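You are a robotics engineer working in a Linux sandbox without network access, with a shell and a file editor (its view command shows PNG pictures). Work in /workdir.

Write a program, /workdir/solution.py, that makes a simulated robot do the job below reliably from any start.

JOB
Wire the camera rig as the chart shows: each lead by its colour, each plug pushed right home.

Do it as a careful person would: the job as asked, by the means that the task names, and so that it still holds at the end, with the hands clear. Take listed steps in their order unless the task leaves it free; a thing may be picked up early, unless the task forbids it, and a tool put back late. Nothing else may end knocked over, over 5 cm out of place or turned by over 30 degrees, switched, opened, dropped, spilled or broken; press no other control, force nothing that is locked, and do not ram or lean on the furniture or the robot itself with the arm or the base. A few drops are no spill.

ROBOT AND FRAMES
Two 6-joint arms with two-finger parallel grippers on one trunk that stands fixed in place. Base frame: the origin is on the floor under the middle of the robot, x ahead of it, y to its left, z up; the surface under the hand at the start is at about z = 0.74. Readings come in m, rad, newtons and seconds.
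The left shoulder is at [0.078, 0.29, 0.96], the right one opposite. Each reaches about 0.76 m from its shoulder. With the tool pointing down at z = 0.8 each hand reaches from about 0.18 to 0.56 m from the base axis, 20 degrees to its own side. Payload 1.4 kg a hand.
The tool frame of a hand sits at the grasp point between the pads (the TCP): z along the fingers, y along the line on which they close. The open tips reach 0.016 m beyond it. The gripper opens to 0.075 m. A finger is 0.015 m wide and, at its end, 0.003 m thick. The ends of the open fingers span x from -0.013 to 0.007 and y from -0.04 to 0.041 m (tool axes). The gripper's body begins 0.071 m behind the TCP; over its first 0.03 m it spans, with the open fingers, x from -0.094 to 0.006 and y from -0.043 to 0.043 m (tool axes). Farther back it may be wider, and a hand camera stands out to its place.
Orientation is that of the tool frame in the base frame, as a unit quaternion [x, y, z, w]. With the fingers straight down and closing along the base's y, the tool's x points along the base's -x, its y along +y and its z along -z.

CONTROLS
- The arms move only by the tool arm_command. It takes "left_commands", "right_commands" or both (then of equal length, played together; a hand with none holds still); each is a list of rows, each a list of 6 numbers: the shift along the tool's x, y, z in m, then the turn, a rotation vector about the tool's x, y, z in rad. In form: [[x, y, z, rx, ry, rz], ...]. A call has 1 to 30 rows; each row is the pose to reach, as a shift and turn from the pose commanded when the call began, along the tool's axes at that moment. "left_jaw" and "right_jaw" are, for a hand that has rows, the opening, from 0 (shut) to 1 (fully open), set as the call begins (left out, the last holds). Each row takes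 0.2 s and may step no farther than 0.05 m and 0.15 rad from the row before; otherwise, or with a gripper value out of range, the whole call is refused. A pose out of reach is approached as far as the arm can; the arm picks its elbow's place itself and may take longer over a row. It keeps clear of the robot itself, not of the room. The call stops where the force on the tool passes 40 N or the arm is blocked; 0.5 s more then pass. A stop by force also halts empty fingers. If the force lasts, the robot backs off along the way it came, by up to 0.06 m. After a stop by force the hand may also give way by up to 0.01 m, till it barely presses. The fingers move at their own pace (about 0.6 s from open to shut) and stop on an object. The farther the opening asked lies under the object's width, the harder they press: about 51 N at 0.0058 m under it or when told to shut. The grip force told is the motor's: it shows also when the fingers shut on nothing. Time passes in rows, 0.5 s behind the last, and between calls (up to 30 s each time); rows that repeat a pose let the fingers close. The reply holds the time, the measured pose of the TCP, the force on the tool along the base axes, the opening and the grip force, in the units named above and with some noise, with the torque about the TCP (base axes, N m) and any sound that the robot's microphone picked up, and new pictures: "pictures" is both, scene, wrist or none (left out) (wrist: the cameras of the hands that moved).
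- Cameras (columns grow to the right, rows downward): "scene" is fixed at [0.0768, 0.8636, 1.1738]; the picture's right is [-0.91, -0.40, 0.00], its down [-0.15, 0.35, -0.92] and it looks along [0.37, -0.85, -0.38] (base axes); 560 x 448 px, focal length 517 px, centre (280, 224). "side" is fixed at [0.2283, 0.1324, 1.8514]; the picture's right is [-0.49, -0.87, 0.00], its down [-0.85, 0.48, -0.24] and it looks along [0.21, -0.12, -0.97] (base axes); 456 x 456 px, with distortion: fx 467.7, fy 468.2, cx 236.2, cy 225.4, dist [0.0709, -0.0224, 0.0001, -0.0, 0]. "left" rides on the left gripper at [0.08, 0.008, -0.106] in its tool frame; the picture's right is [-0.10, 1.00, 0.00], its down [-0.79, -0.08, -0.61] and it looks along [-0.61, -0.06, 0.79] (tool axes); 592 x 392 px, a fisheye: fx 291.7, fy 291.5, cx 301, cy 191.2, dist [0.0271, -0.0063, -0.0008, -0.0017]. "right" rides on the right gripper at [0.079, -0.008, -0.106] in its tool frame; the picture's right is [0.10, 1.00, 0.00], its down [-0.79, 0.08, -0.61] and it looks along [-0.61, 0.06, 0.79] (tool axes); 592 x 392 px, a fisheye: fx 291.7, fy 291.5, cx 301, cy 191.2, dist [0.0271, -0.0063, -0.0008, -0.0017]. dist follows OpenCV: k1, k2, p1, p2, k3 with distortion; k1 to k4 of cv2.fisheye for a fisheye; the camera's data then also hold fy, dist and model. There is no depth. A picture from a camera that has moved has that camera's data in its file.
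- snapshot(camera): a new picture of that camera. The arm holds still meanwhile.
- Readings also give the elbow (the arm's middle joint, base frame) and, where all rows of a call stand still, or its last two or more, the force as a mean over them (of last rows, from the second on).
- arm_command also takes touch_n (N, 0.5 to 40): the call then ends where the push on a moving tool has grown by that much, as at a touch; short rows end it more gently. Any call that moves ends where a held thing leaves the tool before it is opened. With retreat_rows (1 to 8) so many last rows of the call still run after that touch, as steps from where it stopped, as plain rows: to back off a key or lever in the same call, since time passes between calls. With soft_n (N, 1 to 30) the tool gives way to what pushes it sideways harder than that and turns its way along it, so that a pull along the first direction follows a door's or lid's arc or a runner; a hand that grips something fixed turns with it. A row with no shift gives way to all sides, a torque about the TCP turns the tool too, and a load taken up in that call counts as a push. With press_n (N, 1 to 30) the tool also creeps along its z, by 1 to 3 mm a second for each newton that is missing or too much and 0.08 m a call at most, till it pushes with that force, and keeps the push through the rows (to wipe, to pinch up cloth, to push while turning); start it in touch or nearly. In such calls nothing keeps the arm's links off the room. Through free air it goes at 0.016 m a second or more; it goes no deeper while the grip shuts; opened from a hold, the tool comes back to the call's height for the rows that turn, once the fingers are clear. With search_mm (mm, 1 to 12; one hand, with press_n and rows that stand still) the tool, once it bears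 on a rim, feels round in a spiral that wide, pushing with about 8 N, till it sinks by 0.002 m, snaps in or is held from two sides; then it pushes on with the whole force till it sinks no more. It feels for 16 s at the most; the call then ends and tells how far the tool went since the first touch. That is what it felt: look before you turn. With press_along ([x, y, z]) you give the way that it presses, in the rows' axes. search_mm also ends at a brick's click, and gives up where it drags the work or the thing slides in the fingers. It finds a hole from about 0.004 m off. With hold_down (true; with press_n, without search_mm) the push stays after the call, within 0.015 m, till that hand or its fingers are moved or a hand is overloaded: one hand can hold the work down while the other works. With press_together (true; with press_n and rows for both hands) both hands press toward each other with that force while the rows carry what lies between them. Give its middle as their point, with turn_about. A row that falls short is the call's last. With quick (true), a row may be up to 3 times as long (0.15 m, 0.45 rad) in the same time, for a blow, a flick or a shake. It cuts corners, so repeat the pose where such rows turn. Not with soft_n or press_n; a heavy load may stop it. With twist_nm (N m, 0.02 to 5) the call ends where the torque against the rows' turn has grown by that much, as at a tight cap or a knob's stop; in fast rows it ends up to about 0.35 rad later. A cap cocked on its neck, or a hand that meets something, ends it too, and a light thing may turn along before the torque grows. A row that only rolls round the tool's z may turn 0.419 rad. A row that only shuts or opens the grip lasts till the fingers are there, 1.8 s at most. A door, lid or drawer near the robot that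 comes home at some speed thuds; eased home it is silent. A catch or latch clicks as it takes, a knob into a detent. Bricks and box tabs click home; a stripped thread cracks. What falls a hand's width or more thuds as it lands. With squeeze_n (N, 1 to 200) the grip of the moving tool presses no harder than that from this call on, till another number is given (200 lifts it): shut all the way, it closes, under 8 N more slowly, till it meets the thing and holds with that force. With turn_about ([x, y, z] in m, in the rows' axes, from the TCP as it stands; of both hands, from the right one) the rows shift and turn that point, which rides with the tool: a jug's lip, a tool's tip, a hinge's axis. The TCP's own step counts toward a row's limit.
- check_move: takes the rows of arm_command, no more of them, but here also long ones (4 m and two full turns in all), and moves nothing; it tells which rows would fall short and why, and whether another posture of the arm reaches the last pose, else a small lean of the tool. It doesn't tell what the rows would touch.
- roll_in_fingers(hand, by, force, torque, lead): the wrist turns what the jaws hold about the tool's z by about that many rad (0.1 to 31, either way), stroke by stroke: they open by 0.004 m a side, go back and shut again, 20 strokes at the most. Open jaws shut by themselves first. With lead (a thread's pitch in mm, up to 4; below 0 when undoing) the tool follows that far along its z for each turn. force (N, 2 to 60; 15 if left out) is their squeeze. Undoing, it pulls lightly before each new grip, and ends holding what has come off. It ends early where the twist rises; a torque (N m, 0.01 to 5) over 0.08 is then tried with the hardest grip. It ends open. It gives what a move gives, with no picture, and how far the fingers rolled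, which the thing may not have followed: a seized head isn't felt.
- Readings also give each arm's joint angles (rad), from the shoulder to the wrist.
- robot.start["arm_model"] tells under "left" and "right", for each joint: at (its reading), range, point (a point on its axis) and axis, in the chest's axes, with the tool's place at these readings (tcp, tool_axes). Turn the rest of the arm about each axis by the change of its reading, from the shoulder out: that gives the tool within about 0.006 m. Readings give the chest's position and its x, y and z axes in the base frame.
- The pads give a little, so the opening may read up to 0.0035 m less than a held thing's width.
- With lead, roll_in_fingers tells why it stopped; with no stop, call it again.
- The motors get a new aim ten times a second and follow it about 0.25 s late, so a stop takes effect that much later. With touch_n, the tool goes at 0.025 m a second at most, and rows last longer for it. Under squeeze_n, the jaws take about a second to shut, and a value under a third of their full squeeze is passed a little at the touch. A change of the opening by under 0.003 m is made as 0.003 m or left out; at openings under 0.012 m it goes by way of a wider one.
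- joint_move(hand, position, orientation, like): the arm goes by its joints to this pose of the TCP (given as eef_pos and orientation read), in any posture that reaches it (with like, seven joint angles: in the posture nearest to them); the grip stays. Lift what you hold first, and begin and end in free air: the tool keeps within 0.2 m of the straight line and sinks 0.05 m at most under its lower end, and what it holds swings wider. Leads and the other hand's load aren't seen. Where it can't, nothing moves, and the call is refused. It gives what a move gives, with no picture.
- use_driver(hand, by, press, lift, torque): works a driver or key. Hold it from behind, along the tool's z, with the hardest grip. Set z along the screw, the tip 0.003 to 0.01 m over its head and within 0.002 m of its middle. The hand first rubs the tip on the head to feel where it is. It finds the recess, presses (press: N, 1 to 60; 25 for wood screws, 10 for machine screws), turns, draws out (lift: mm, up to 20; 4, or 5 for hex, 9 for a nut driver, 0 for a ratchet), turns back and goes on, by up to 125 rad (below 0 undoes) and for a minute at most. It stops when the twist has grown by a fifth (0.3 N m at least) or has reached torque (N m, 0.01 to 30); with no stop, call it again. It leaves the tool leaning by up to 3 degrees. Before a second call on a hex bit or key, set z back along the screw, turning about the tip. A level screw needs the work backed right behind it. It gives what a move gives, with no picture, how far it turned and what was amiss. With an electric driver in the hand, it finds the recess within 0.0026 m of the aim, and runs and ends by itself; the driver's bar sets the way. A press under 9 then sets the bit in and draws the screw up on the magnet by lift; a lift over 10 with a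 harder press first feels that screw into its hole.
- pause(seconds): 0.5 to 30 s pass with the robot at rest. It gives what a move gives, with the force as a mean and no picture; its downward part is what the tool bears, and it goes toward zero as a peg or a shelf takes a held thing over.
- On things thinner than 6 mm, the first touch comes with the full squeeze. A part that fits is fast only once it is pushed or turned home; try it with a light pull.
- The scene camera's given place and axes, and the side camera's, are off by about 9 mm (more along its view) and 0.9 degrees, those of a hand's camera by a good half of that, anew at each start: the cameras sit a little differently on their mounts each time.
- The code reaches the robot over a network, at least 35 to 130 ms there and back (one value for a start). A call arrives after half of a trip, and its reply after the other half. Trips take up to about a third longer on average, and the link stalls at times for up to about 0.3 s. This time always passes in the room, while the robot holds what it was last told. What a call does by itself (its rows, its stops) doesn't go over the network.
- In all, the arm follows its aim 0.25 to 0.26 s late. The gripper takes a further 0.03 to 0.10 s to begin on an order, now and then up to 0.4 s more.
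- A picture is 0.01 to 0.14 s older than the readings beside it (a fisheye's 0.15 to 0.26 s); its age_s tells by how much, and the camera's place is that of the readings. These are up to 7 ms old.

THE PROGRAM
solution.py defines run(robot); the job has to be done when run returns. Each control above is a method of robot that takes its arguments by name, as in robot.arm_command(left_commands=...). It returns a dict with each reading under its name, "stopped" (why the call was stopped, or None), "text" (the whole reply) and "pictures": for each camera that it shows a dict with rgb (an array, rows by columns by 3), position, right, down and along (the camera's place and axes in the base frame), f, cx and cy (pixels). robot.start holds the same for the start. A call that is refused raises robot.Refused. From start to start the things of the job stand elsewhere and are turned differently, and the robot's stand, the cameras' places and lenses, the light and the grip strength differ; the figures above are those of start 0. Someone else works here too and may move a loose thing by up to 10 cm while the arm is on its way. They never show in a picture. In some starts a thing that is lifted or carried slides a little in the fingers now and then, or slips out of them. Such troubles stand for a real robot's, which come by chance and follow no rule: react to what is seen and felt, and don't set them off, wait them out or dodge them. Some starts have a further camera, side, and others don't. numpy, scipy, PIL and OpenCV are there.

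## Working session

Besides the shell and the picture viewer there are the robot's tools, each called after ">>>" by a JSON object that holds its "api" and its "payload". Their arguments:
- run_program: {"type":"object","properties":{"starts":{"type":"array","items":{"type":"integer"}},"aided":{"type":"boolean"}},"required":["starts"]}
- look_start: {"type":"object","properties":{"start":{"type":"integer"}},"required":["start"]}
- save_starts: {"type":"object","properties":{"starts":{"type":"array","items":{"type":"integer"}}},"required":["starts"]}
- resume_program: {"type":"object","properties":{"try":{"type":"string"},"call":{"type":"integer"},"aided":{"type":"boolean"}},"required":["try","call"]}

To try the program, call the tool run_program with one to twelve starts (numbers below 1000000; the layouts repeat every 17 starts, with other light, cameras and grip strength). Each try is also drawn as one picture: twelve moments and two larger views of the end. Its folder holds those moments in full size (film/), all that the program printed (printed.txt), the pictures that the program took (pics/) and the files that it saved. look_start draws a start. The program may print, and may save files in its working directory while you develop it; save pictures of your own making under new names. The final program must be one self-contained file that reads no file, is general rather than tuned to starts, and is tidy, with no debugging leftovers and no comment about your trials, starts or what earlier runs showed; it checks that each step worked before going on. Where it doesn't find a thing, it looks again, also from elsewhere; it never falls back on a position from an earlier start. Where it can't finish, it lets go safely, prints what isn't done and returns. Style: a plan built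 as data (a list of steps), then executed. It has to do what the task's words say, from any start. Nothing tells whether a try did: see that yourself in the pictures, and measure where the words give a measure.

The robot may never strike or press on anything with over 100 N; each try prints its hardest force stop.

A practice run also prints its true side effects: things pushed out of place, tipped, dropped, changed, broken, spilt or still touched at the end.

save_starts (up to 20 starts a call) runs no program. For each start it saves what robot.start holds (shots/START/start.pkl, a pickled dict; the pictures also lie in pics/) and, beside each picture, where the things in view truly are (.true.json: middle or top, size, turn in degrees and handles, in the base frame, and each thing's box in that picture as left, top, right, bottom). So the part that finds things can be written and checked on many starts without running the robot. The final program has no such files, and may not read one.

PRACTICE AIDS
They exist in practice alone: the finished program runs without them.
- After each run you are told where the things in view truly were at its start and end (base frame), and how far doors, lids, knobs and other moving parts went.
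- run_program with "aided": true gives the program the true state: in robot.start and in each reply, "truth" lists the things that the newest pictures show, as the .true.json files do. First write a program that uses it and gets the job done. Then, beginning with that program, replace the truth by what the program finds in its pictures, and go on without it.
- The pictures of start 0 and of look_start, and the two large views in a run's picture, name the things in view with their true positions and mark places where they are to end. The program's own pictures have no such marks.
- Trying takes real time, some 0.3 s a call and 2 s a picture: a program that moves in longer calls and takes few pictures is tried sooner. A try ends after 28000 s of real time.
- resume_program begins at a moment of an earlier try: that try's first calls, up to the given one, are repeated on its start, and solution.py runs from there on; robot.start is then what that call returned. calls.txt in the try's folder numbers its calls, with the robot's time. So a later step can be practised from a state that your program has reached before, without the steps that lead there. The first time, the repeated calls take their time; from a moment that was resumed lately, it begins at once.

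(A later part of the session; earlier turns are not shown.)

```bash
cd /workdir && sed -n 1,470p job.py
```

```text
from lib import *  #dev

# -------------------------------------------------------------- loose plugs

TILT = 27 * DEG
HOLD_AT = 23.5 * MM
ON_TABLE = np.diag([0.004, 0.004, 0.0003, 0.005, 0.005, 0.2]) ** 2
BRIGHT = (1.0, 0.0, 0.0)
IN_SOCKET = np.diag([0.004, 0.0008, 0.0006, 0.02, 0.05, 0.03]) ** 2


def socket_pose(socket):
    return Pose((0, SOCKETS[socket][1] * MM, 0))


def spread_about(pose, view, sizes):
    """A covariance from sizes along and across the line of sight to pose, and about pose's axes."""
    ray = (pose.p - view.camera.p) / np.linalg.norm(pose.p - view.camera.p)
    along, across, *turns = np.array(sizes) ** 2
    spread = np.zeros((6, 6))
    spread[:3, :3] = across * np.eye(3) + (along - across) * np.outer(ray, ray)
    spread[3:, 3:] = pose.R @ np.diag(turns) @ pose.R.T
    return spread


def spread_in_hand(pose, view, sizes):
    """A covariance for a held plug: sizes along, up and across the line of sight, and about its axes at the grip."""
    ray = (pose.p - view.camera.p) / np.linalg.norm(pose.p - view.camera.p)
    up = np.cross(ray, pose.R[:, 1]) / np.linalg.norm(np.cross(ray, pose.R[:, 1]))
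    root = np.zeros((6, 6))
    root[:3, :3] = np.c_[ray, up, np.cross(ray, up)] * sizes[:3] * MM
    root[3:, 3:] = pose.R * sizes[3:] * DEG
    root[:3, 3:] = -skew(HOLD_AT * pose.R[:, 0]) @ root[3:, 3:]
    return root @ root.T


def pinched(held):
    """The pose that the pads force on a plug which lay at held in the tool's frame."""
    ahead = held.R[:, 0] * (1, 0, 1) / np.hypot(held.R[0, 0], held.R[2, 0])
    return Pose(held.p * (1, 0, 1), np.c_[ahead, (0, 1, 0), np.cross(ahead, (0, 1, 0))])


def slide(pose, view, axis, by):
    """pose, moved along the line of sight till its coordinate axis has changed by so much."""
    ray = pose.p - view.camera.p
    return pose.shifted(*(ray * by / ray[axis]))


def lattice(xs, ys, z):
    return np.array([(x, y, z) for x in xs for y in ys])


def gaps(points, others):
    """For each point, how far the nearest of the others is, as seen from above."""
    return np.linalg.norm(points[:, None, :2] - others[:, :2], axis=2).min(1, initial=1.0)


def left_of(points, line):
    """How far points lie to the left of a line that leads away from the rig."""
    line = line[line[:, 0].argsort()]
    return points[..., 1] - np.interp(points[..., 0], line[:, 0], line[:, 1])


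def finger_room(points):
    """How far beside a seated plug's cord the points of a loose plug must lie, for the fingers to get at it."""
    return np.interp(points[..., 0], (-0.13, -0.05), (0.016, 0.03))


def intrusion(points, cord):
    """How far a plug, given by points along it, lies inside the room that a hanging cord takes."""
    return (finger_room(points) - abs(left_of(points, cord))).max(-1)


class Grip:
    """A way to take a lead with the fingertips on the table; tool is given in the plug's frame."""

    def __init__(self, shape, spot=Pose((-HOLD_AT, 0, 0)), tilt=TILT, flipped=False, clutter=0.0):
        self.spot, self.tilt, self.flipped, self.clutter = spot, tilt, flipped, clutter
        self.on_body = spot.p[0] > -shape.length
        self.width = shape.width if self.on_body else 6 * MM
        self.jaw = self.width + (7 * MM if clutter > 0.05 and self.on_body else 11 * MM)
        heading = flat_pose(spot.p, spot.yaw + np.pi * flipped)
        tool = heading @ tool_pose((-10 * MM * np.sin(tilt), 0, 0), 0, tilt)
        self.tool = tool.shifted(z=-shape.height / 2 - (tool @ FINGER)[:, 2].min())


class Plug:
    """A loose plug as it was last seen."""

    def __init__(self, colour, shape, pose, score, ground):
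        self.colour, self.shape, self.pose, self.score, self.ground = colour, shape, pose, score, ground
        self.mix, self.lead, self.on_edge = PAINTS[colour][1], np.zeros(2), False
        self.trail = ground.trail(colour, shape, pose)
        self.beside = ground.view.free.copy()
        for part in shape.parts:
            hull = cv2.convexHull(ground.view.project(pose @ part).round().astype(np.int32))
            cv2.fillConvexPoly(self.beside, hull, 0)
            cv2.polylines(self.beside, [hull], True, 0, 4)
        self.grip = Grip(shape, clutter=self.clutter(Pose((-HOLD_AT, 0, 0)), shape.width))
        top = ground.view.paints_at(pose @ lattice(np.arange(-30, -2) * MM, (-0.002, 0.002), shape.height / 2))
        neutral = (COLOURS.index("white"), COLOURS.index("black"), BARE, -1)
        self.covered = float((~np.isin(top, (COLOURS.index(colour), *neutral))).mean())
        around = ground.view.paints_at(pose @ lattice(np.arange(-40, 20, 3) * MM, (-0.025, -0.016, 0.016, 0.025), 0))
        self.on_table = (around == BARE).sum() > 0.25 * (around >= 0).sum()

    @property
    def middle(self):
        return self.pose @ np.array([-self.shape.length / 2, 0, 0])

    def spine(self, pose=None):
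        """Points from the shoulder to the end of the boot."""
        return (pose or self.pose) @ lattice(np.linspace(0, -self.shape.length - self.shape.boot, 8), (0,), 0)

    def line(self, steps=30):
        """Points a millimetre apart along the plug and so many steps of its cord, led straight on past its trail."""
        end = self.trail[-1] if self.trail else Pose(self.spine()[-1], self.pose.R)
        cord = [*(pose.p for pose in self.trail), *end @ lattice(-STEP * np.arange(1, 9), (0,), 0)]
        corners = np.array([self.pose @ (self.shape.nose, 0, 0), *self.spine(), *cord[:steps]])
        return np.linspace(corners[:-1], corners[1:], 6, endpoint=False, axis=1).reshape(-1, 3)

    def lies_under(self, other):
        """Whether another plug, or the first part of its cord, was seen to lie on this one's cord."""
        line, paint = self.line(), COLOURS.index(other.colour)
        crossing = gaps(line, other.line(8)) < 0.003
        return other.colour != self.colour and any(
            (plug.ground.view.paints_at(line)[crossing] == paint).sum() >= 3 for plug in (self, other))

    def right_of(self, other):
        return left_of(self.middle, other.line()) < left_of(other.middle, self.line())

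    def heading_at(self, place):
        """The heading that the stiff cord will give the plug once it is moved to place."""
        tail = (self.trail or [self.pose])[-1] @ np.array([STEP * len(self.trail) - 0.15, 0, 0])
        before, after = (complex(*(point - tail)[:2]) for point in (self.pose.p, place))
        return self.pose.yaw + 1.2 * np.angle(after / before)

    def seek_cord(self, view, spot):
        """The plug's pose, shifted so that a spot of its trail lies on the cord as seen in view; and how plain that is."""
        shifts, spot = np.arange(-12, 13) * MM, self.pose @ spot
        paints = view.paints_at(spot @ lattice(np.arange(-12, 13, 2) * MM, shifts, 0)).reshape(-1, len(shifts))
        shares = (paints == COLOURS.index(self.colour)).mean(0)
        best = (gaussian_filter1d(shares, 1.5) - 15 * abs(shifts)).argmax()
        return self.pose.shifted(*(shifts[best] * spot.R[:, 1])), shares[best]

    def clutter(self, spot, width):
        """The share of the room for the fingers at spot that is taken by other things."""
        gaps = width / 2 + np.arange(1.5, 9) * MM
        room = self.pose @ spot @ lattice(np.arange(-8, 8.1, 1.5) * MM, np.r_[gaps, -gaps], 0)
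        room[:, 2] = TABLE_Z + 2.5 * MM
        view = self.ground.view
        shown = sample(self.beside, view.project(room), cv2.INTER_NEAREST) > 0
        return float((shown & (view.paints_at(room) != BARE)).sum() / max(shown.sum(), len(room) / 2))

    def gone_in(self, view):
        """Whether a view shows the bare table where the plug lay."""
        body = self.pose @ lattice(np.arange(-30, -1) * MM, (-0.003, 0, 0.003), 0)
        return (view.paints_at(body) == BARE).mean() > 0.5

    def grips(self):
        """The ways to take hold of the plug or its cord, in order to move it."""
        spots = [(Pose((-back * MM, 0, 0)), self.shape.width) for back in (10, 17, 24, 29)]
        spots += [(Pose((-43 * MM, 0, 0)), 8 * MM)] + [(self.pose.inv() @ pose, 7 * MM) for pose in self.trail]
        for spot, width in spots:
            clutter = self.clutter(spot, width)
            for tilt, flipped in itertools.product(np.array([-12, 8, 24, 35]) * DEG, (False, True)):
                yield Grip(self.shape, spot, tilt, flipped, clutter)


# ------------------------------------------------------------------- the job

# The chart, from right to left; this is also the order of work, so that each cord comes to lie on the finished ones.
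WIRING = {
    "orange": ("LAMP/POWER", "SUPPLY/LAMP"),
    "black": ("SUPPLY/TRIGGER", "TRIGGER/POWER"),
    "purple": ("TRIGGER/SYNC B", "CAMERA B/SYNC"),
    "yellow": ("TRIGGER/SYNC A", "CAMERA A/SYNC"),
    "green": ("CAMERA B/DATA", "RECORDER/CAM B"),
    "red": ("CAMERA A/DATA", "RECORDER/CAM A"),
    "white": ("RECORDER/LAN", "NETWORK/LAN"),
}
CLEAR_Z = 0.04
LIFT = 0.02
# how far a plug is moved at the least to get it clear, and how far its cord may then pull it back
TOW, SPRING = 0.025, 0.015
# x and z of the tool, its tilt and its opening, for looks at the table
LOOKOUTS = [(-0.17, 0.09, 0, 0.0), (-0.09, 0.04, 15, 0.075), (-0.24, 0.10, -15, 0.0), (-0.12, 0.04, 32, 0.075)]
# where a nose is likeliest to enter, in mm to the left of and above a socket's middle, and how widely that scatters
AIMS = {"lan": (0, -0.3, 0.6, 1.1), "usb": (0, 0.2, 0.6, 0.9), "jack": (0, 0.6, 0.6, 0.9), "dc": (0, 0.6, 0.6, 0.9)}
# By its outline, a level plug seems to point upward by this much.
NOSE_UP = 1.4 * DEG
MOST_SETBACKS = 50
# newtons, row by row
FEEL = (4, 7.5, 7.5)
PUSHES = [(10, 20, 30, 25, 11, 3, 3), (11, 23, 33, 26, 12, 3, 3), (12, 25, 36, 26, 12, 3, 3)]


class Setback(Exception):
    """A step that did not work out."""


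class Job:
    """The state of the work. Its steps may give further steps, which are then taken first."""

    def __init__(self, robot):
        self.robot, self.front = robot, Front()
        self.troubles = (Setback, robot.Refused, ValueError, cv2.error)
        self.hands = {side: Hand(robot, side, self.front) for side in ("left", "right")}
        self.wiring = {socket: colour for colour, ends in WIRING.items() for socket in ends}
        self.shapes = {colour: Shape(SOCKETS[socket][0]) for socket, colour in self.wiring.items()}
        self.postures = {colour: [shape] + [Shape(shape.kind, on_edge=True)] * (not shape.round)
                         for colour, shape in self.shapes.items()}
        self.courses = {socket: course_scores(socket_pose(mate).p[1] - socket_pose(socket).p[1])
                        for ends in WIRING.values() for socket, mate in (ends, ends[::-1])}
        self.loose, self.awkward, self.stale, self.topples = [], set(), False, 0
        self.seated, self.proud = set(), set()
        self.tries, self.clearings, self.searches, self.checks = Counter(), Counter(), Counter(), 0
        self.failed_spots, self.checked = [], False
        self.hand = None

    # ---- moving about

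    def use(self, side):
        """Makes the hand of a side the working one, with the other one out of its way."""
        if self.hand and self.hand.side != side:
            self.park(self.hand.side)
        self.hand = self.hands[side]
        return self.hand

    def go(self, *waypoints, **options):
        view = self.hand.move(*waypoints, **options)
        if self.hand.stopped:
            raise Setback("the arm met something")
        return view

    def look(self, *waypoints, **options):
        return self.settle(self.go(*waypoints, look=True, **options))

    def settle(self, view):
        """Places a view by the rig's lettering, with the known plugs left out."""
        for socket in self.seated:
            view.cover(self.shapes[self.wiring[socket]], socket_pose(socket))
        if self.hand.load:
            view.cover(self.hand.load.shape, self.hand.tool @ self.hand.load.held)
        before = view.camera  #dev
        self.hand.sight(view)
        view.jump = dd(view.camera.minus(before))  #dev
        return view

    def route(self, goal):
        """Waypoints to goal that pass over everything on the table."""
        here = self.hand.tool
        rise = [here.shifted(z=CLEAR_Z - here.p[2])] if here.p[2] < CLEAR_Z - 0.008 else []
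        drop = [goal.shifted(z=CLEAR_Z - goal.p[2])] if goal.p[2] < CLEAR_Z - 0.008 else []
        return rise + drop + [goal]

    def sides_near(self, y):
        """Both sides, first the one that is nearer to a place along the rig."""
        place = self.hands["left"].base.inv() @ np.array([0, y, 0])
        return ("left", "right") if place[1] > 0 else ("right", "left")

    def clearance(self, points):
        """How far points stay from the devices and the seated plugs."""
        boxes = [((0.1, 0, -0.011), (0.105, 0.42, 0.053))]
        for socket in self.seated:
            shape, y = self.shapes[self.wiring[socket]], socket_pose(socket).p[1]
            boxes += [((-0.016, y, -0.001), (0.017, shape.width / 2, shape.height / 2 + 0.001)),
                      ((-0.043, y, -0.002), (0.011, 0.005, 0.006))]
        middles, halves = np.array(boxes).transpose(1, 0, 2)
        beyond = abs(points[:, None] - middles) - halves
        return (np.linalg.norm(beyond.clip(0), axis=2) + beyond.max(2).clip(None, 0)).min()

    def cord(self, socket):
        """Points along the plug in a socket and its cord, as far as that is in the air: as seen, or else as foreseen."""
        return socket_pose(socket) @ COURSES[self.courses[socket].argmax()]

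    def hanging(self):
        return np.reshape([self.cord(socket) for socket in self.seated], (-1, 3))

    def sidestep(self, pose, grip, toward):
        """The shift from a grip at which the fingers come down with no hanging cord between them, best on the side of y = toward."""
        spot, cords = pose @ grip.spot, self.hanging()
        ahead, aside, _ = (spot.inv() @ cords[cords[:, 2] > TABLE_Z + 0.011]).T
        shifts = [shift * spot.R[:, 1] for shift in np.arange(-20, 21) * 2 * MM
                  if (abs(aside[abs(ahead) < 0.026] - shift) > grip.jaw / 2 + 0.005).all()]
        return min(shifts, key=lambda shift: np.linalg.norm(shift) - 0.3 * shift[1] * np.sign(toward - spot.p[1]), default=None)

    def allows(self, side, pose, grip):
        """Whether a hand can take a grip on a plug at pose, clear of the devices, the seated plugs and their cords."""
        tool = pose @ grip.tool
        return (abs(tool.yaw) < 110 * DEG and self.clearance(tool @ gripper_points(grip.jaw)) > 0.0025
                and self.sidestep(pose, grip, 0.0) is not None and self.hands[side].reaches(tool))

    # ---- keeping track of the plugs

    def missing(self, colour):
        """How many plugs of a colour are still to be plugged in."""
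        return sum(self.wiring[socket] == colour for socket in self.wiring.keys() - self.seated)

    def lying(self, colour):
        return [plug for plug in self.loose if plug.colour == colour]

    def note(self, view):
        """Brings the list of loose plugs up to date from a view; gives those that it shows."""
        ground, fresh = Ground(view), []
        for socket in self.seated:
            if abs(socket_pose(socket).p[1] - view.camera.p[1]) < 0.16:
                paints = view.paints_at(socket_pose(socket) @ COURSES)
                fit = (paints == COLOURS.index(self.wiring[socket])) - 0.5 * (paints >= 0)
                self.courses[socket] = 0.4 * self.courses[socket] + fit.mean(1)
        for colour, shape in ((colour, shape) for colour in WIRING if self.missing(colour) for shape in self.postures[colour]):
            lenient = self.searches[colour] > 1
            for score, pose in ground.plugs(colour, shape):
                pose, agreeing = shape.fit(view, PAINTS[colour][1], pose, ON_TABLE, reaches=(3, 2, 1.5))
                plug = Plug(colour, shape, flat_pose(pose.p, pose.yaw), score + 0.5 * agreeing - 0.08 * shape.on_edge, ground)
                plain = ground.shows(shape, pose) and score > 0.55 and agreeing > 0.4 and (len(plug.trail) > 1 or score > 0.7)
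                if plug.on_table and abs(pose.p[1]) < 0.58 and pose.p[0] > -0.3 and (plain or lenient and len(plug.trail) > 3):
                    fresh.append(plug)
        older = [plug for plug in self.loose if not plug.gone_in(view)]
        self.loose = []
        for plug in sorted(fresh, key=lambda plug: -plug.score) + older:
            apart = all(np.linalg.norm(plug.middle - other.middle) > 0.011 for other in self.loose)
            if apart and len(self.lying(plug.colour)) < self.missing(plug.colour):
                self.loose.append(plug)
        D.keep('note', view, [(p.shape, p.pose) for p in self.loose], f"{view.patches} {view.jump}", ' '.join(f"{p.colour[:2]}{'E'*p.shape.on_edge}({p.pose.p[0]*1e3:.0f},{p.pose.p[1]*1e3:.0f},{p.pose.yaw/DEG:.0f} s{p.score:.2f} c{p.grip.clutter:.2f} v{p.covered:.2f} t{len(p.trail)})" for p in fresh if p in self.loose))  #dev
        return [plug for plug in fresh if plug in self.loose]

    def plug_in(self, view, socket):
        """A list with the pose of the plug that is seen in a socket; empty if none is."""
        colour, hole = self.wiring[socket], socket_pose(socket)
        shape = self.shapes[colour].behind(0)
        mix = BRIGHT if colour == "white" else PAINTS[colour][1]
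        fits = [shape.fit(view, mix, hole.shifted(-out), IN_SOCKET, reaches=(4, 3, 2, 1.5)) for out in (0, 0.006)]
        if max(agreeing for _, agreeing in fits) < 0.7 and colour != "white":
            askew = [flat_pose(hole.p + (0.003, 0, 0), yaw * DEG) @ Pose((-0.004, 0, 0)) for yaw in (-20, -10, 10, 20)]
            fits += [shape.fit(view, mix, pose, IN_SOCKET, reaches=(4, 3, 2, 1.5)) for pose in askew]
        pose, agreeing = max(fits, key=lambda fit: fit[1] + 4 * fit[0].p[0].clip(None, 0))
        body = view.paints_at(pose @ lattice(np.arange(-29, -3) * MM, (-0.003, 0, 0.003), 0.003))
        boot = view.paints_at(pose @ lattice(np.arange(-48, -40) * MM, (-0.001, 0, 0.001), 0))
        share = (boot != BARE).mean() if colour == "white" else (body == COLOURS.index(colour)).mean()
        D.keep('seat', view, [(shape, pose)], socket, view.patches, pp(hole.inv() @ pose), round(agreeing, 2), round(share, 2), np.array([f[0].p[0] * 1e3 for f in fits]))  #dev
        return [pose] if share > 0.5 and agreeing > (0.5 if colour == "white" else 0.3) else []

    @staticmethod
    def home(poses):
        """Whether a plug sits deep and straight in its socket, by the poses at which it was seen in one look or more."""
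        if not poses:
            return False
        depth, yaw = np.median([(pose.p[0], pose.yaw) for pose in poses], 0)
        return depth > (-0.0005 if len(poses) < 3 else -0.001) and abs(yaw) < 4 * DEG

    # ---- choosing what to do

    def fitter(self, plug, socket, pose=None):
        """The side that can take a plug as it lies, or from pose, and put it into socket; or None."""
        hole, pose = socket_pose(socket), pose or plug.pose
        for side in self.sides_near((2 * hole.p[1] + pose.p[1]) / 3):
            if self.allows(side, pose, plug.grip) and self.hands[side].reaches(hole @ plug.grip.tool, 0.025):
                return side

    def cords_by(self, socket, plug):
        """The cords that a loose plug has to keep clear of, once socket is filled."""
        return [self.cord(end) for end in WIRING[self.wiring[socket]] if end == socket or self.wiring[end] != plug.colour]

    def in_way(self, plug, socket):
        """The other loose plugs that lie on this one's lead, or would lie under it if it were put into socket."""
        others = [other for other in self.loose if other is not plug and self.clearings[socket] < 5]
        return [other for other in others if any(intrusion(other.spine(), cord) > 0 for cord in self.cords_by(socket, other))
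                or self.clearings[socket] < 2 and any(end.lies_under(other) for end in self.lying(plug.colour))]

    def first_to_clear(self, plug, socket):
        """What to move, and how far at least, to get a plug out of a socket's way: its other end, if that blocks it."""
        spine = plug.spine()
        needed = SPRING + max([(finger_room(spine) - left_of(spine, cord)).max() for cord in self.cords_by(socket, plug)
                               if intrusion(spine, cord) > 0], default=0.0)
        for mate in self.lying(plug.colour):
            gap = mate.middle[1] - plug.middle[1]
            if plug.colour != self.wiring[socket] and 0 < gap < needed + 0.02:
                return mate, max(TOW, needed + 0.035 - gap)
        return plug, TOW

    def cost(self, plug, socket):
        """How unpromising it is to put plug into socket next."""
        left = socket == WIRING[plug.colour][1]
        crossed = any(plug.right_of(mate) == left for mate in self.lying(plug.colour) if mate is not plug)
        return (len(self.in_way(plug, socket)) + 4 * crossed + 0.5 * left + 0.3 * self.tries[socket]
                + 1.5 * plug.grip.clutter + 4 * plug.covered)

    def tow_grip(self, plug):
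        """The best side and grip for moving a plug to a handier place."""
        def cost(grip):
            spot, heading = plug.pose @ grip.spot.p, (plug.pose @ grip.tool).yaw
            tried = sum(np.linalg.norm(spot - other) < 0.02 for other in self.failed_spots)
            overhung = gaps(spot[None], self.hanging())[0] < 0.012
            return (4 * grip.clutter + 8 * abs(grip.spot.p[0] + HOLD_AT) + 0.4 * (not grip.on_body) + 0.6 * tried
                    + 0.8 * overhung + 0.4 * abs(grip.tilt - 20 * DEG) + 0.15 * heading ** 2)

        for grip in sorted(plug.grips(), key=cost):
            for side in self.sides_near(plug.middle[1]):
                if self.allows(side, plug.pose, grip):
                    return side, grip
        raise Setback("there is no way to take hold of the plug")

    def crowding(self, plug, points):
        """How much of the table round some points is taken by other leads than the held plug's, or by its other end."""
        ground = plug.ground
        taken = np.where(ground.seen, ~np.isin(ground.paint, (BARE, COLOURS.index(plug.colour))), 0.2).astype(np.float32)
        for other in self.loose:
            for line, width in ((other.line(0), 16), (other.line(), 8)):
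                cv2.polylines(taken, [ground.cells(line).round().astype(np.int32)], False, 1.0, width)
        return sample(cv2.blur(taken, (11, 41)), ground.cells(points), cv2.INTER_NEAREST).mean(-1)

    def free_place(self, plug, least, planned):
        """A clear place for the held plug, at least so far from where it lay and away from filled and planned sockets."""
        hand, order = self.hand, list(WIRING)
        places = lattice(np.arange(-0.14, -0.054, 0.006), plug.pose.p[1] + np.arange(-0.2, 0.2, 0.004), 0)
        headings = np.array([plug.heading_at(place) for place in places])
        # A plug that its cord turns sideways is laid down straighter than it will stay.
        poses = [plug.shape.lying(*place[:2], heading if abs(heading) < 0.8 else 0.3 * heading)
                 for place, heading in zip(places, headings)]
        spines = np.array([plug.spine(pose) for pose in poses])
        shifts = spines.mean(1)[:, :2] - plug.spine().mean(0)[:2]
        costs = 6 * self.crowding(plug, spines) + 1.5 * (abs(headings) - 0.6).clip(0)
        costs += 6 * np.linalg.norm(shifts, axis=1) + 2 * (np.linalg.norm(shifts, axis=1) < least)
        yielding = any(order.index(self.wiring[socket]) < order.index(plug.colour) for socket in planned)
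        costs += 2 * (shifts[:, 1] < least) if yielding else 1.5 * abs(places[:, 1] - socket_pose(plug.socket).p[1])
        if not plug.taken.on_body:
            costs += 60 * (abs(shifts[:, 1]) + shifts[:, 0]).clip(0) + 20 * (places[:, 0] + 0.11).clip(0)
        for other in self.loose:
            crossing = (left_of(spines.mean(1), other.line()) < 0) != plug.right_of(other)
            costs += (3 if other.colour == plug.colour else 0.8) * crossing
        depths = [intrusion(spines, cord) for socket in self.seated | planned for cord in self.cords_by(socket, plug)]
        costs += np.interp(np.max(depths, 0), (-SPRING, 0, 0.03), (0, 1.2, 3)) if depths else 0
        for pose, kept in itertools.product([poses[i] for i in costs.argsort()[:300]], (1, 0.5, 0)):
            pose = flat_pose(pose.p, kept * pose.yaw)
            tool = pose @ plug.taken.tool
            turn = abs(tool.yaw - (plug.pose @ plug.taken.tool).yaw)
            clear = self.clearance(tool @ gripper_points(plug.taken.jaw)) > 0.004
            if turn < 170 * DEG and clear and hand.reaches(tool) and self.fitter(plug, plug.socket, pose.shifted(0.01)):
                return pose
        self.failed_spots.append(plug.pose @ plug.taken.spot.p)
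        return plug.pose

    # ---- steps: getting ready

    def park(self, side):
        hand = self.hand = self.hands[side]
        hand.move(*self.route(hand.base @ tool_pose((0.33, 0.42 * hand.sign, 0.97), 0, 10 * DEG)), hold=0)
        self.hand = None

    def calibrate(self, side):
        """Finds how the hand's camera sits, and where the rig stands."""
        hand = self.use(side)
        nominal = hand.mount  #dev
        for x, y, tilt in ((0.38, 0.2, 20), (0.36, 0.3, 8), (0.33, 0.13, 28)):
            shots = []
            for jaw in (0.075, 0.052, 0.03):
                self.go(tool_pose((x, y * hand.sign, 0.86), 0, tilt * DEG), jaw=jaw, hold=4, look=True)
                shots.append((hand.reply["pictures"][side], hand.width))
            mount, agreeing = fit_mount(shots, hand.mount)
            if agreeing > 0.7:
                break
        if agreeing < 0.5:
            raise Setback("the fingers are not to be made out")
        hand.mount = mount
        view = hand.view(shots[-1][0])
        others = [(0.40, 0.12, 0.85, 28), (0.37, 0.28, 0.85, 22), (0.44, 0.2, 0.88, 20), (0.35, 0.1, 0.84, 25)]
        while not hand.find_rig(view):
            if not others:
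                raise Setback("the rig is not in view")
            x, y, z, tilt = others.pop(0)
```

```bash
cd /workdir && sed -n 471,930p job.py
```

```text
            view = self.go(tool_pose((x, y * hand.sign, z), 0, tilt * DEG), jaw=0.0, look=True)
        D.keep('rig', view, [], side, 'mount', dd(hand.mount.minus(nominal)), round(agreeing, 2), view.patches, pp(hand.base.inv()))  #dev
        for y in (0.33, 0.08):
            view = self.look(tool_pose((-0.11, y * hand.sign, 0.04), 0, 25 * DEG))
            D.keep('cal', view, [], view.patches, view.jump)  #dev

    def survey(self, side):
        for y in (0.06, 0.18, 0.30, 0.42):
            self.look_out(y * self.hands[side].sign, LOOKOUTS[0], side)

    def look_out(self, y, lookout, side):
        x, z, tilt, jaw = lookout
        goal = tool_pose((x, y, z), 0, tilt * DEG)
        if self.hands[side].reaches(goal):
            self.use(side)
            self.note(self.look(*self.route(goal), jaw=jaw))

    # ---- steps: wiring

    def wire(self):
        """Chooses the next piece of work, till all plugs are in or nothing is left to try."""
        if any([hand.heard("pop") for hand in self.hands.values()]) and self.checks < 8:
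            return [("check_all",), ("wire",)]
        if self.stale and self.loose:
            return [("glance",), ("wire",)]
        lost = [colour for colour in WIRING if len(self.lying(colour)) < self.missing(colour)]
        for colour in lost:
            if not self.searches[colour]:
                return [("search", colour), ("wire",)]
        for (most_tries, most_searches), (colour, sockets) in itertools.product(((7, 2), (12, 4)), WIRING.items()):
            choices = [(plug, socket) for socket in sockets for plug in self.lying(colour)
                       if socket not in self.seated and self.tries[socket] < most_tries]
            if choices:
                return [("approach", *min(choices, key=lambda choice: self.cost(*choice))), ("wire",)]
            if colour in lost and self.searches[colour] < most_searches:
                return [("search", colour), ("wire",)]
        if not self.checked and self.checks < 8:
            return [("check_all",), ("wire",)]

    def glance(self):
        """Looks over the part of the table where the work goes on, since one lead drags others along."""
        self.stale = False
        middle = np.mean([plug.middle[1] for plug in next(filter(None, map(self.lying, WIRING)))]) + 0.03
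        for y in sorted((middle - 0.045, middle + 0.045), key=lambda y: abs(y - self.hand.tool.p[1]) if self.hand else y):
            sides = [side for side in self.sides_near(y) if self.hands[side].reaches(tool_pose((LOOKOUTS[0][0], y, LOOKOUTS[0][1])))]
            if sides:
                self.look_out(y, LOOKOUTS[0], self.hand.side if self.hand and self.hand.side in sides else sides[0])

    def search(self, colour):
        """Looks from one place after another till the plugs of a colour are accounted for."""
        self.searches[colour] += 1
        D.say('===== search', colour)  #dev
        middle = np.mean([socket_pose(socket).p[1] for socket in WIRING[colour]]) + 0.03 * (self.searches[colour] - 1)
        for lookout, step in itertools.product(LOOKOUTS, (0, 1, -1, 2, -2)):
            self.look_out(middle + 0.08 * step, lookout, self.sides_near(middle + 0.03 * step)[0])
            if len(self.lying(colour)) == self.missing(colour):
                return
        return [("check_all",)]

    def outlook(self, plug, side):
        """Makes ready the hand, if possible of that side, that can look at a plug from close by; gives its pose."""
        x, y = np.clip(plug.middle[0] - 0.015, -0.2, -0.065), np.clip(plug.middle[1], -0.5, 0.5)
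        for ahead, side, tilt, share in itertools.product((0, 0.04), (side, *self.hands), (12, 25, 0, -12), (1, 0.5, 0)):
            goal = tool_pose((min(x + ahead, -0.065), y, CLEAR_Z), share * np.clip(plug.pose.yaw, -0.9, 0.9), tilt * DEG)
            if self.hands[side].reaches(goal):
                self.use(side)
                return goal
        self.loose.remove(plug)
        raise Setback("the plug is out of reach")

    def inspect(self, plug, side):
        """Looks at a plug from close by; gives it as it is found there."""
        for _ in range(3):
            view = self.look(*self.route(self.outlook(plug, side)), jaw=0.06)
            shifts = {other: np.linalg.norm(other.middle - plug.middle)
                      for other in self.note(view) if other.colour == plug.colour}
            nearest = min(shifts, key=shifts.get, default=None)
            unseen = plug in self.loose
            if unseen:
                self.loose.remove(plug)
            if nearest and shifts[nearest] < 0.025:
                return nearest
            again = Plug(plug.colour, plug.shape, plug.pose, 0.0, Ground(view))
            plug = again if len(again.trail) > 3 else plug
            if unseen and len(plug.trail) > 3:
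                self.loose.append(plug)
                self.awkward.add(plug.colour)
                return plug
            if not nearest:
                break
            plug = nearest
        raise Setback("the plug is not where it was")

    def approach(self, plug, socket):
        """Plans the work on one plug: room for its cord first, then into its socket, or else to a handier place."""
        self.checked = False
        D.say('=====', plug.colour, socket, pp(plug.pose), 'try', self.tries[socket] + 1)  #dev
        if not self.in_way(plug, socket):
            self.tries[socket] += 1
            plug = self.inspect(plug, self.fitter(plug, socket) or self.sides_near(plug.middle[1])[0])
        for other in self.in_way(plug, socket):
            self.clearings[socket] += 1
            other, least = self.first_to_clear(other, socket)
            seen = self.inspect(other, self.sides_near(other.middle[1])[0])
            empty = [end for end in WIRING[other.colour] if end not in self.seated and end != socket]
            return self.tow(seen, empty[0], least, {socket}) if np.linalg.norm(seen.middle - other.middle) < 0.008 else []
        side = self.fitter(plug, socket)
        untidy = (plug.grip.clutter > 0.3 or plug.covered > 0.1) and self.tries[socket] % 3 != 0
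        if not side or untidy or plug.shape.on_edge or plug.colour in self.awkward:
            return self.tow(plug, socket, TOW + 0.01 * min(self.tries[socket] - 1, 4), set())
        return [("pick", plug, plug.grip, side, socket), ("carry", socket), ("insert", socket), ("release",),
                ("confirm", socket)]

    def tow(self, plug, socket, least, planned):
        """The steps that move a plug, which is meant for socket, to a clear place."""
        self.awkward.discard(plug.colour)
        side, grip = self.tow_grip(plug)
        D.say('tow', plug.colour, side, pp(plug.pose), pp(grip.spot), round(grip.tilt / DEG), grip.flipped, round(grip.clutter, 2))  #dev
        return [("pick", plug, grip, side, socket), ("put_down", least, planned), ("release",), ("look_back",)]

    def pick(self, plug, grip, side, socket):
        """Lowers the fingers round a plug or its cord till they touch the table, and shuts them."""
        hand, shape, pose, exact = self.use(side), plug.shape, plug.pose, grip is plug.grip
        room, lead = (grip.jaw - grip.width) / 2, np.zeros(3)

        def setback(why):
            self.awkward.add(plug.colour)
            self.failed_spots.append(plug.pose @ grip.spot.p)
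            return Setback(why)

        def sight(view, pose, depth):
            spread = spread_about(pose, view, (depth, 0.004, 0.01, 0.01, 0.1))
            seen, agreeing = shape.seek(view, plug.mix, pose, spread) if grip.on_body else plug.seek_cord(view, grip.spot)
            D.keep('pick', view, [(shape, seen)], view.patches, view.jump, 'plug', pp(seen), round(agreeing, 2), 'off', dd(hand.tool.minus(seen @ grip.tool)), hand.force)  #dev
            if agreeing > 0.4:
                pose = flat_pose(seen.p, seen.yaw)
            elif exact or not grip.on_body and hand.tool.minus(pose @ grip.tool)[2] > 0.01:
                plug.trail = []
                raise setback("the lead is not under the hand")
            miss = hand.tool.minus(pose @ grip.tool)
            return pose, (pose @ grip.spot).R.T @ miss[:3], miss[5]

        for _ in range(4):
            aside = self.sidestep(pose, grip, socket_pose(socket).p[1])
            parting = aside is not None and aside.any()
            goal = pose @ grip.tool.shifted(z=shape.height + 0.002 if parting else 0.022)
            if parting: D.say('parting', aside * 1e3)  #dev
            view = self.look(*(self.route(goal.shifted(*aside)) + [goal] if parting else self.route(goal)), jaw=grip.jaw)
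            pose, miss, turn = sight(view, pose, 0.004)
            if abs(miss[1]) < 0.004 and abs(miss[0]) < 0.01 and abs(turn) < 5 * DEG:
                break
        for attempt in range(4):
            goal = (pose @ grip.tool).shifted(*lead)
            view = self.look(goal.shifted(z=0.012), goal.shifted(z=-0.004), slow=1, press=np.zeros(6))
            lead = lead - 0.6 * np.clip(hand.tool.p - (pose @ grip.tool).p, -0.006, 0.006) * (1, 1, 0)
            pose, miss, turn = sight(view, pose, 0.004)
            if miss[2] > 0.009 and hand.force[2] > 5 and (attempt or abs(miss[1]) < room):
                break
            propped = max(0, -miss[2] - 0.0012)
            if miss[2] < 0.003:
                pose, miss, turn = sight(view, slide(pose, view, 2, miss[2] + propped), 0.0002)
            if miss[2] < (0.003 if exact else 0.006) and abs(miss[1]) < room and -0.005 < miss[0] < 0.003 and abs(turn) < 6 * DEG:
                break
            lead[2] -= 0.002 * (miss[2] > 0.003 and hand.force[2] < 4)
        if miss[2] > (0.003 if exact else 0.007) or abs(miss[1]) > room + 0.002 or abs(miss[0]) > 0.006:
            raise setback("the fingers do not get down beside the plug")
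        view = self.settle(hand.send([hand.aim] * 6, jaw=0.0, look=True))
        D.say('width', hand.width, hand.reply[hand.side + '_grasp_force'])  #dev
        widths = [posture.width for posture in self.postures[plug.colour]] if grip.on_body else [grip.width]
        if not min(widths) - 0.004 < hand.width < max(widths) + (0.0005 if exact else 0.004):
            raise setback("the grip is not on the plug alone")
        plug.held, plug.taken, plug.socket, hand.load = hand.tool.inv() @ pose, grip, socket, plug
        plug.on_edge = len(widths) > 1 and hand.width < min(widths) + 0.001
        self.loose.remove(plug)
        if exact and plug.on_edge:
            raise Setback("the plug lies on its edge")
        if exact:
            self.measure_grip(view, slide(pose, view, 2, hand.tool.minus(pose @ grip.tool)[2] + propped))

    def refit(self, view, expected, pose, agreeing):
        """A fit of the held plug, or, if that is poor, a better one from among the ways it can have slid and tipped."""
        if agreeing > 0.75:
            return pose, agreeing
        plug, pivot = self.hand.load, Pose((-HOLD_AT, 0, 0))
        spread = spread_in_hand(expected, view, (0.3, 4, 0.3, 0.5, 8, 0.7))
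        starts = [expected @ pivot @ Pose((0, 0, z * MM), rotation((0, pitch * DEG, 0))) @ pivot.inv()
                  for z in (-5, -2.5, 0, 2.5, 5) for pitch in (-12, -6, 0, 6, 12)]
        best = max((plug.shape.fit(view, plug.mix, expected, spread, (4, 3, 2, 1.5), start) for start in starts),
                   key=lambda fit: fit[1])
        return best if best[1] > agreeing + 0.1 else (pose, agreeing)

    def measure_grip(self, view, pose):
        """Finds how a plug that was just taken, and still lies on the table, sits in the fingers."""
        tool, plug = self.hand.tool, self.hand.load
        expected = tool @ pinched(tool.inv() @ pose)
        fit = plug.shape.seek(view, plug.mix, expected, spread_in_hand(expected, view, (0.2, 2, 0.5, 0.6, 0.5, 1)))
        pose, agreeing = self.refit(view, expected, *fit)
        plug.held = tool.inv() @ pose
        D.keep('held', view, [(plug.shape, pose)], view.patches, dd(pose.minus(expected)), round(fit[1], 2), round(agreeing, 2), 'nominal', pp(plug.grip.tool @ plug.held))  #dev
        if agreeing < 0.45:
            raise Setback("the plug is not to be made out in the fingers")

    def way_to(self, goal):
        """Waypoints that draw the held plug from under whatever lies over it, and take it over goal no higher than need be."""
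        hand, plug, cords = self.hand, self.hand.load, self.hanging()
        pose = hand.tool @ plug.held

        def top_near(pose):
            return cords[gaps(cords, plug.spine(pose)) < 0.02, 2].max(initial=Ground.LEVEL)

        outline = pose @ np.vstack(plug.shape.parts)
        overhead = any(self.clearance(outline * (1, 1, 0) + (0, 0, z)) < 0.008 for z in (-0.004, 0.004))
        back = min((-0.056 if overhead else -0.02) - outline[:, 0].max(), 0)
        snared = pose.p[2] < -0.02 and (plug.covered > 0.02 or top_near(pose) > Ground.LEVEL)
        draws = [(min(-by * pose.R[0, 0], back), -by * pose.R[1, 0], 0.004) for by in (0.03 * snared, 0.015 * snared, 0)]
        pose = pose.shifted(*next((draw for draw in draws if hand.reaches(hand.tool.shifted(*draw))), draws[-1]))
        span = goal.minus(pose)
        way = [pose.nudged(span * share) for share in np.linspace(0, 1, 2 + int(np.linalg.norm(span[:3]) / 0.014))]
        heights = np.array([max(step.p[2], top_near(step) + LIFT) if plug.taken.on_body else pose.p[2] for step in way])
        heights = np.minimum(np.maximum.accumulate(heights), np.maximum.accumulate(heights[::-1])[::-1])
        D.say('way', pp(pose)[:3], 'snared' * int(snared), 'top', round(heights.max() * 1e3))  #dev
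        return [step @ plug.held.inv() for step in [pose] + [step.shifted(z=z - step.p[2]) for step, z in zip(way, heights)]]

    def tool_for(self, socket, depth, aside):
        """The tool's pose at which the held plug's nose is so deep in a socket, and so far off its middle."""
        plug = self.hand.load
        nose = Pose(socket_pose(socket).p + (depth, *aside), rotation((0, -NOSE_UP, 0)))
        return nose @ Pose((-plug.shape.nose, 0, 0)) @ plug.held.inv()

    def nose_offset(self, socket):
        plug = self.hand.load
        return self.hand.tool @ plug.held @ np.array([plug.shape.nose, 0, 0]) - socket_pose(socket).p

    def land(self, socket, waypoints, depth, aim, press=None):
        """Brings the nose straight to a point before a socket, and learns by how much to lead it next time."""
        hand, plug = self.hand, self.hand.load
        run_in = [self.tool_for(socket, depth - back, aim + plug.lead) for back in (0.004, 0)]
        view = hand.land(*waypoints, *run_in, press=press)
        if hand.stopped:
            raise Setback("the arm met something")
        lag = self.nose_offset(socket)[1:] - aim  #dev
        plug.lead = np.clip(plug.lead - 0.7 * (self.nose_offset(socket)[1:] - aim), -0.005, 0.005)
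        self.settle(view)
        if plug.colour == "white":
            self.check_rear(view)
        else:
            self.follow_grip(view)
        D.say('land', aim * 1e3, 'lag', lag * 1e3, 'lead', plug.lead * 1e3, 'nose', self.nose_offset(socket) * 1e3, self.hand.force)  #dev
        return view

    def carry(self, socket):
        """Brings the held plug before its socket; a white one is first looked at with the table behind it."""
        hand, plug = self.hand, self.hand.load
        before = self.tool_for(socket, -0.02, (0, 0))
        if plug.colour == "white":
            view = self.look(*self.way_to(socket_pose(socket) @ Pose((-0.075, 0, -0.006), rotation((0, 20 * DEG, 0)))))
            self.follow_grip(view)
            plug.rear = (hand.tool @ plug.held).inv() @ self.fit_rear(view, hand.tool @ plug.held)[0]
        way = [] if plug.colour == "white" else self.way_to(before @ plug.held)
        self.land(socket, way + [before], -0.008, MM * np.array(AIMS[plug.shape.kind][:2]))

    def fit_rear(self, view, expected):
        shape = self.hand.load.shape
        spread = spread_in_hand(expected, view, (0.2, 2, 0.3, 0.3, 0.3, 0.3))
        return shape.behind(-shape.length).fit(view, BRIGHT, expected, spread, (4, 3, 2, 1.5))

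    def check_rear(self, view):
        """Only the rear of a white plug shows against the pale devices: enough to notice a slip, but not to follow it."""
        hand, plug = self.hand, self.hand.load
        expected = hand.tool @ plug.held @ plug.rear
        pose, agreeing = self.fit_rear(view, expected)
        D.keep('grip', view, [(plug.shape, pose)], view.patches, view.jump, 'rear', round(np.linalg.norm(pose.p - expected.p) * 1e3, 1), round(agreeing, 2), hand.width)  #dev
        if hand.width < plug.shape.width - 0.005 or agreeing < 0.3 or np.linalg.norm(pose.p - expected.p) > 0.0016:
            raise Setback("the plug has shifted in the fingers")

    def follow_grip(self, view):
        """Looks whether the plug has slid in the fingers, and follows it if it has."""
        hand, plug = self.hand, self.hand.load
        if hand.width < plug.shape.width - 0.005:
            raise Setback("the plug slipped out")
        expected, nose = hand.tool @ plug.held, np.array([plug.shape.nose, 0, 0])
        spread = spread_in_hand(expected, view, (0.2, 1, 0.3, 0.5, 1.5, 0.7))
        pose, agreeing = self.refit(view, expected, *plug.shape.fit(view, plug.mix, expected, spread, (3, 2, 1.5, 1.5)))
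        D.keep('grip', view, [(plug.shape, pose)], view.patches, view.jump, 'change', dd(pose.minus(expected)), round(agreeing, 2), hand.width)  #dev
        if np.linalg.norm(pose @ nose - expected @ nose) > 0.0004:
            plug.held = hand.tool.inv() @ pose
        off = (plug.held @ plug.grip.tool).minus(Pose())
        if agreeing < 0.4 or np.linalg.norm(off[:3]) > 0.011 or np.linalg.norm(off[3:]) > 10 * DEG:
            raise Setback("the plug has shifted in the fingers")

    def push(self, socket, forces, realign=False):
        """Presses the held plug along its socket with one force after another; gives how deep the nose is then."""
        hand = self.hand
        rest = hand.joints_for(self.tool_for(socket, self.nose_offset(socket)[0], (0, 0))) if realign else hand.q
        newton = hand.lead_for(np.array([1.0, 0, 0]), socket_pose(socket).p)
        view = self.settle(hand.send([rest - hand.sag + force * newton for force in forces], quick=True, look=True))
        D.keep('push', view, [(hand.load.shape, hand.tool @ hand.load.held)], max(forces), view.patches, view.jump, 'nose', self.nose_offset(socket) * 1e3, pp(hand.tool @ hand.load.held)[3:], hand.force, D.truth(hand, hand.load.colour), hand.sounds, str(hand.stopped)[11:16])  #dev
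        return self.nose_offset(socket)[0]

    def drive(self, socket, snapped=False):
        """Pushes the entered plug, harder each time, till it is heard and seen to be home; tells whether it is."""
        hand, nose, before = self.hand, self.hand.load.shape.nose, 0.0
        for forces in PUSHES:
            depth = self.push(socket, forces, realign=forces is not PUSHES[0])
            snapped |= hand.heard("snap", "click")
            if snapped and (depth > nose - 0.0009 or nose - 0.0018 < depth < before + 0.0003):
                return True
            if depth < 0.0015:
                return False
            before = depth
        return depth > nose - (0.0035 if snapped else 0.0015)

    def ease(self):
        """Takes the strain off the arm."""
        hand = self.hand
        rest = hand.motors - hand.sag
        hand.send([hand.aim + (rest - hand.aim) * share for share in (0.5, 0.9, 0.9)])

    def insert(self, socket):
        """Sets the nose on the likeliest spot, time after time, till it is felt to enter; then pushes it home."""
        hand, plug = self.hand, self.hand.load
        spots = lattice(*[np.arange(-3.5, 3.6, 0.1) * MM] * 2, 0)[:, :2]
        first, scatter = MM * np.reshape(AIMS[plug.shape.kind], (2, 2))
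        chances = (1 + (((spots - first) / scatter) ** 2).sum(1) / 4) ** -3
        hand.heard("snap", "click")
        for _ in range(11):
            depth, *aside = self.nose_offset(socket)
            back = [self.tool_for(socket, -0.004, aside)] if depth > -0.003 else []
            press = hand.lead_for(np.array([2.0, 0, 0]), socket_pose(socket).p)
            view = self.land(socket, back, 0.001, spots[chances.argmax()], press)
            # The touch tells the one thing that the camera cannot: how far along the line of sight the plug sits.
            plug.held = hand.tool.inv() @ slide(hand.tool @ plug.held, view, 0, -self.nose_offset(socket)[0])
            D.say('    at', self.nose_offset(socket)[1:] * 1e3)  #dev
            chances *= 1 - 0.8 * np.exp(-(np.linalg.norm(spots - self.nose_offset(socket)[1:], axis=1) / 0.0009) ** 4)
            entered = self.push(socket, FEEL) > 0.0007
            if entered and self.drive(socket):
                return
            self.ease()
            if entered or hand.adrift:
                self.look(self.tool_for(socket, -0.03, self.nose_offset(socket)[1:]), slow=1, press=np.zeros(6))
                if self.nose_offset(socket)[0] > 0:
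                    return
                hand.resync()
        raise Setback("the plug does not go in")

    def release(self):
        """Opens the fingers without strain and lifts them clear; on the way they topple a plug that stands on its edge."""
        hand, plug = self.hand, self.hand.load
        self.ease()
        hand.load, self.stale = None, True
        hand.send([hand.motors - hand.sag] * 3, jaw=hand.width + 0.013)
        if plug.on_edge:
            self.topples += 1
            level = hand.tool.shifted(z=TABLE_Z + 0.0125 - (hand.tool @ FINGER)[:, 2].min())
            hand.move(level, level @ Pose((0, 0.021 if self.topples % 2 else -0.021, 0)), slow=1)
            D.say('topple', (hand.tool @ FINGER)[:, 2].min() * 1e3 - TABLE_Z * 1e3)  #dev
        hand.move(hand.tool.shifted(-0.004, 0, 0.02), hand.tool.shifted(-0.01, 0, CLEAR_Z - hand.tool.p[2]), hold=0)
        hand.resync()

    def put_down(self, least, planned):
        """Lays the held plug on a clear part of the table."""
        hand, plug = self.hand, self.hand.load
        place = self.free_place(plug, least, planned)
        D.say('put down', pp(place))  #dev
        goal = place @ plug.taken.tool
        hand.move(*self.way_to(place), goal.shifted(z=0.004), goal, slow=1, press=np.zeros(6))
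        self.loose.append(Plug(plug.colour, plug.shape, place, 0.0, plug.ground))

    def look_back(self):
        """Looks where the plug that was put down has come to rest."""
        self.note(self.look(*self.route(self.outlook(self.loose[-1], self.hand.side)), jaw=0.06))

    def confirm(self, socket):
        """Looks whether the plug has stayed in its socket."""
        self.seated.add(socket)
        self.proud.discard(socket)
        self.searches[self.wiring[socket]] = 0
        view = self.look(tool_pose((-0.055, socket_pose(socket).p[1], 0.05), 0, 22 * DEG), jaw=0.06)
        if not self.home(self.plug_in(view, socket)):
            return [("check", [socket])]
        self.note(view)

    def check_all(self):
        self.checks, self.checked = self.checks + 1, True
        sockets = list(SOCKETS)[::1 if self.hand and self.hand.side == "left" else -1]
        return [("check", sockets[a:b]) for a, b in ((0, 3), (3, 7), (7, 11), (11, 14))]

    def check(self, sockets):
        """Looks at some neighbouring sockets from above, and again at any whose plug does not seem home."""
        ys = {socket: socket_pose(socket).p[1] for socket in sockets}
        found = {socket: [] for socket in sockets}
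        for shift in (None, -0.03, 0.04):
            doubtful = [socket for socket in sockets if not self.home(found[socket])
                        and (shift is None or socket in self.seated or found[socket])]
            if not doubtful:
                break
            y = np.mean([ys[socket] for socket in doubtful]) + (shift or 0)
            self.use(self.sides_near(np.mean(list(ys.values())))[0])
            view = self.look(*self.route(tool_pose((-0.015, y, 0.078), 0, 20 * DEG)), jaw=0.0)
            for socket in doubtful:
                found[socket] += self.plug_in(view, socket)
        self.seated = (self.seated - set(sockets)) | {socket for socket in sockets if found[socket]}
        self.proud = (self.proud - set(sockets)) | {socket for socket in sockets
                                                    if found[socket] and not self.home(found[socket])}
        return [step for socket in sockets if socket in self.proud and self.tries[socket] < 12
                for step in (("press_home", socket, found[socket][-1]), ("release",), ("confirm", socket))]

    def press_home(self, socket, pose):
        """Takes hold of a plug that stands out of its socket and pushes it in."""
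        D.say('===== press home', socket, pp(pose))  #dev
        hand, colour = self.use(self.sides_near(pose.p[1])[0]), self.wiring[socket]
        grip, self.checked = Grip(self.shapes[colour]), False
        self.tries[socket] += 2
        straight = socket_pose(socket).shifted(pose.p[0])
        askew = abs((pose @ grip.spot).p[1] - straight.p[1])
        self.look(*self.route((straight @ grip.tool).shifted(z=0.02)), jaw=grip.jaw + 2.5 * askew)
        view = self.look(straight @ grip.tool, slow=1)
        hand.send([hand.aim] * 6, jaw=0.0)
        plug = Plug(colour, self.shapes[colour], straight, 1.0, Ground(view))
        plug.held, plug.taken, plug.socket, hand.load = hand.tool.inv() @ straight, grip, socket, plug
        self.push(socket, FEEL)
        self.drive(socket, snapped=True)

    def recover(self):
        """Lets go of whatever is held, on the table, and lifts the hand."""
        hand, self.stale = self.hand, True
        if hand and hand.load and hand.width > (0.008 if hand.load.taken.on_body else 0.002):
            with contextlib.suppress(*self.troubles):
                self.ease()
                self.put_down(0.0, set())
            self.release()
        elif hand:
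            hand.load = None
            hand.send([hand.motors - hand.sag] * 3, jaw=min(hand.width + 0.01, 0.075))
            hand.move(hand.tool.shifted(z=max(0, CLEAR_Z - hand.tool.p[2])), hold=0)
            hand.resync()


def run(robot):
    job, setbacks = Job(robot), 0
    plan = [("park", "right"),
            ("calibrate", "left"), ("survey", "left"),
            ("calibrate", "right"), ("survey", "right"),
            ("wire",)]
    while plan and setbacks < MOST_SETBACKS:
        action, *arguments = plan.pop(0)
        if action == "wire" and len(robot.log) > D.cap: break  #dev
        try:
            plan[:0] = getattr(job, action)(*arguments) or []
        except job.troubles as setback:
            print(f"{action}: {setback}")
            D.say('SETBACK', action, setback)  #dev
            if not isinstance(setback, Setback): D.say(__import__('traceback').format_exc())  #dev
            setbacks += 1
            job.recover()
            plan = [] if action == "calibrate" else plan if action == "survey" else [("wire",)]
    for side in sorted(job.hands, key=lambda side: job.hands[side] is not job.hand):
        job.park(side)
    undone = [socket for socket in job.wiring if socket not in job.seated - job.proud]
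    print("Not plugged in: " + ", ".join(undone) if undone else "All plugs are in.")
```

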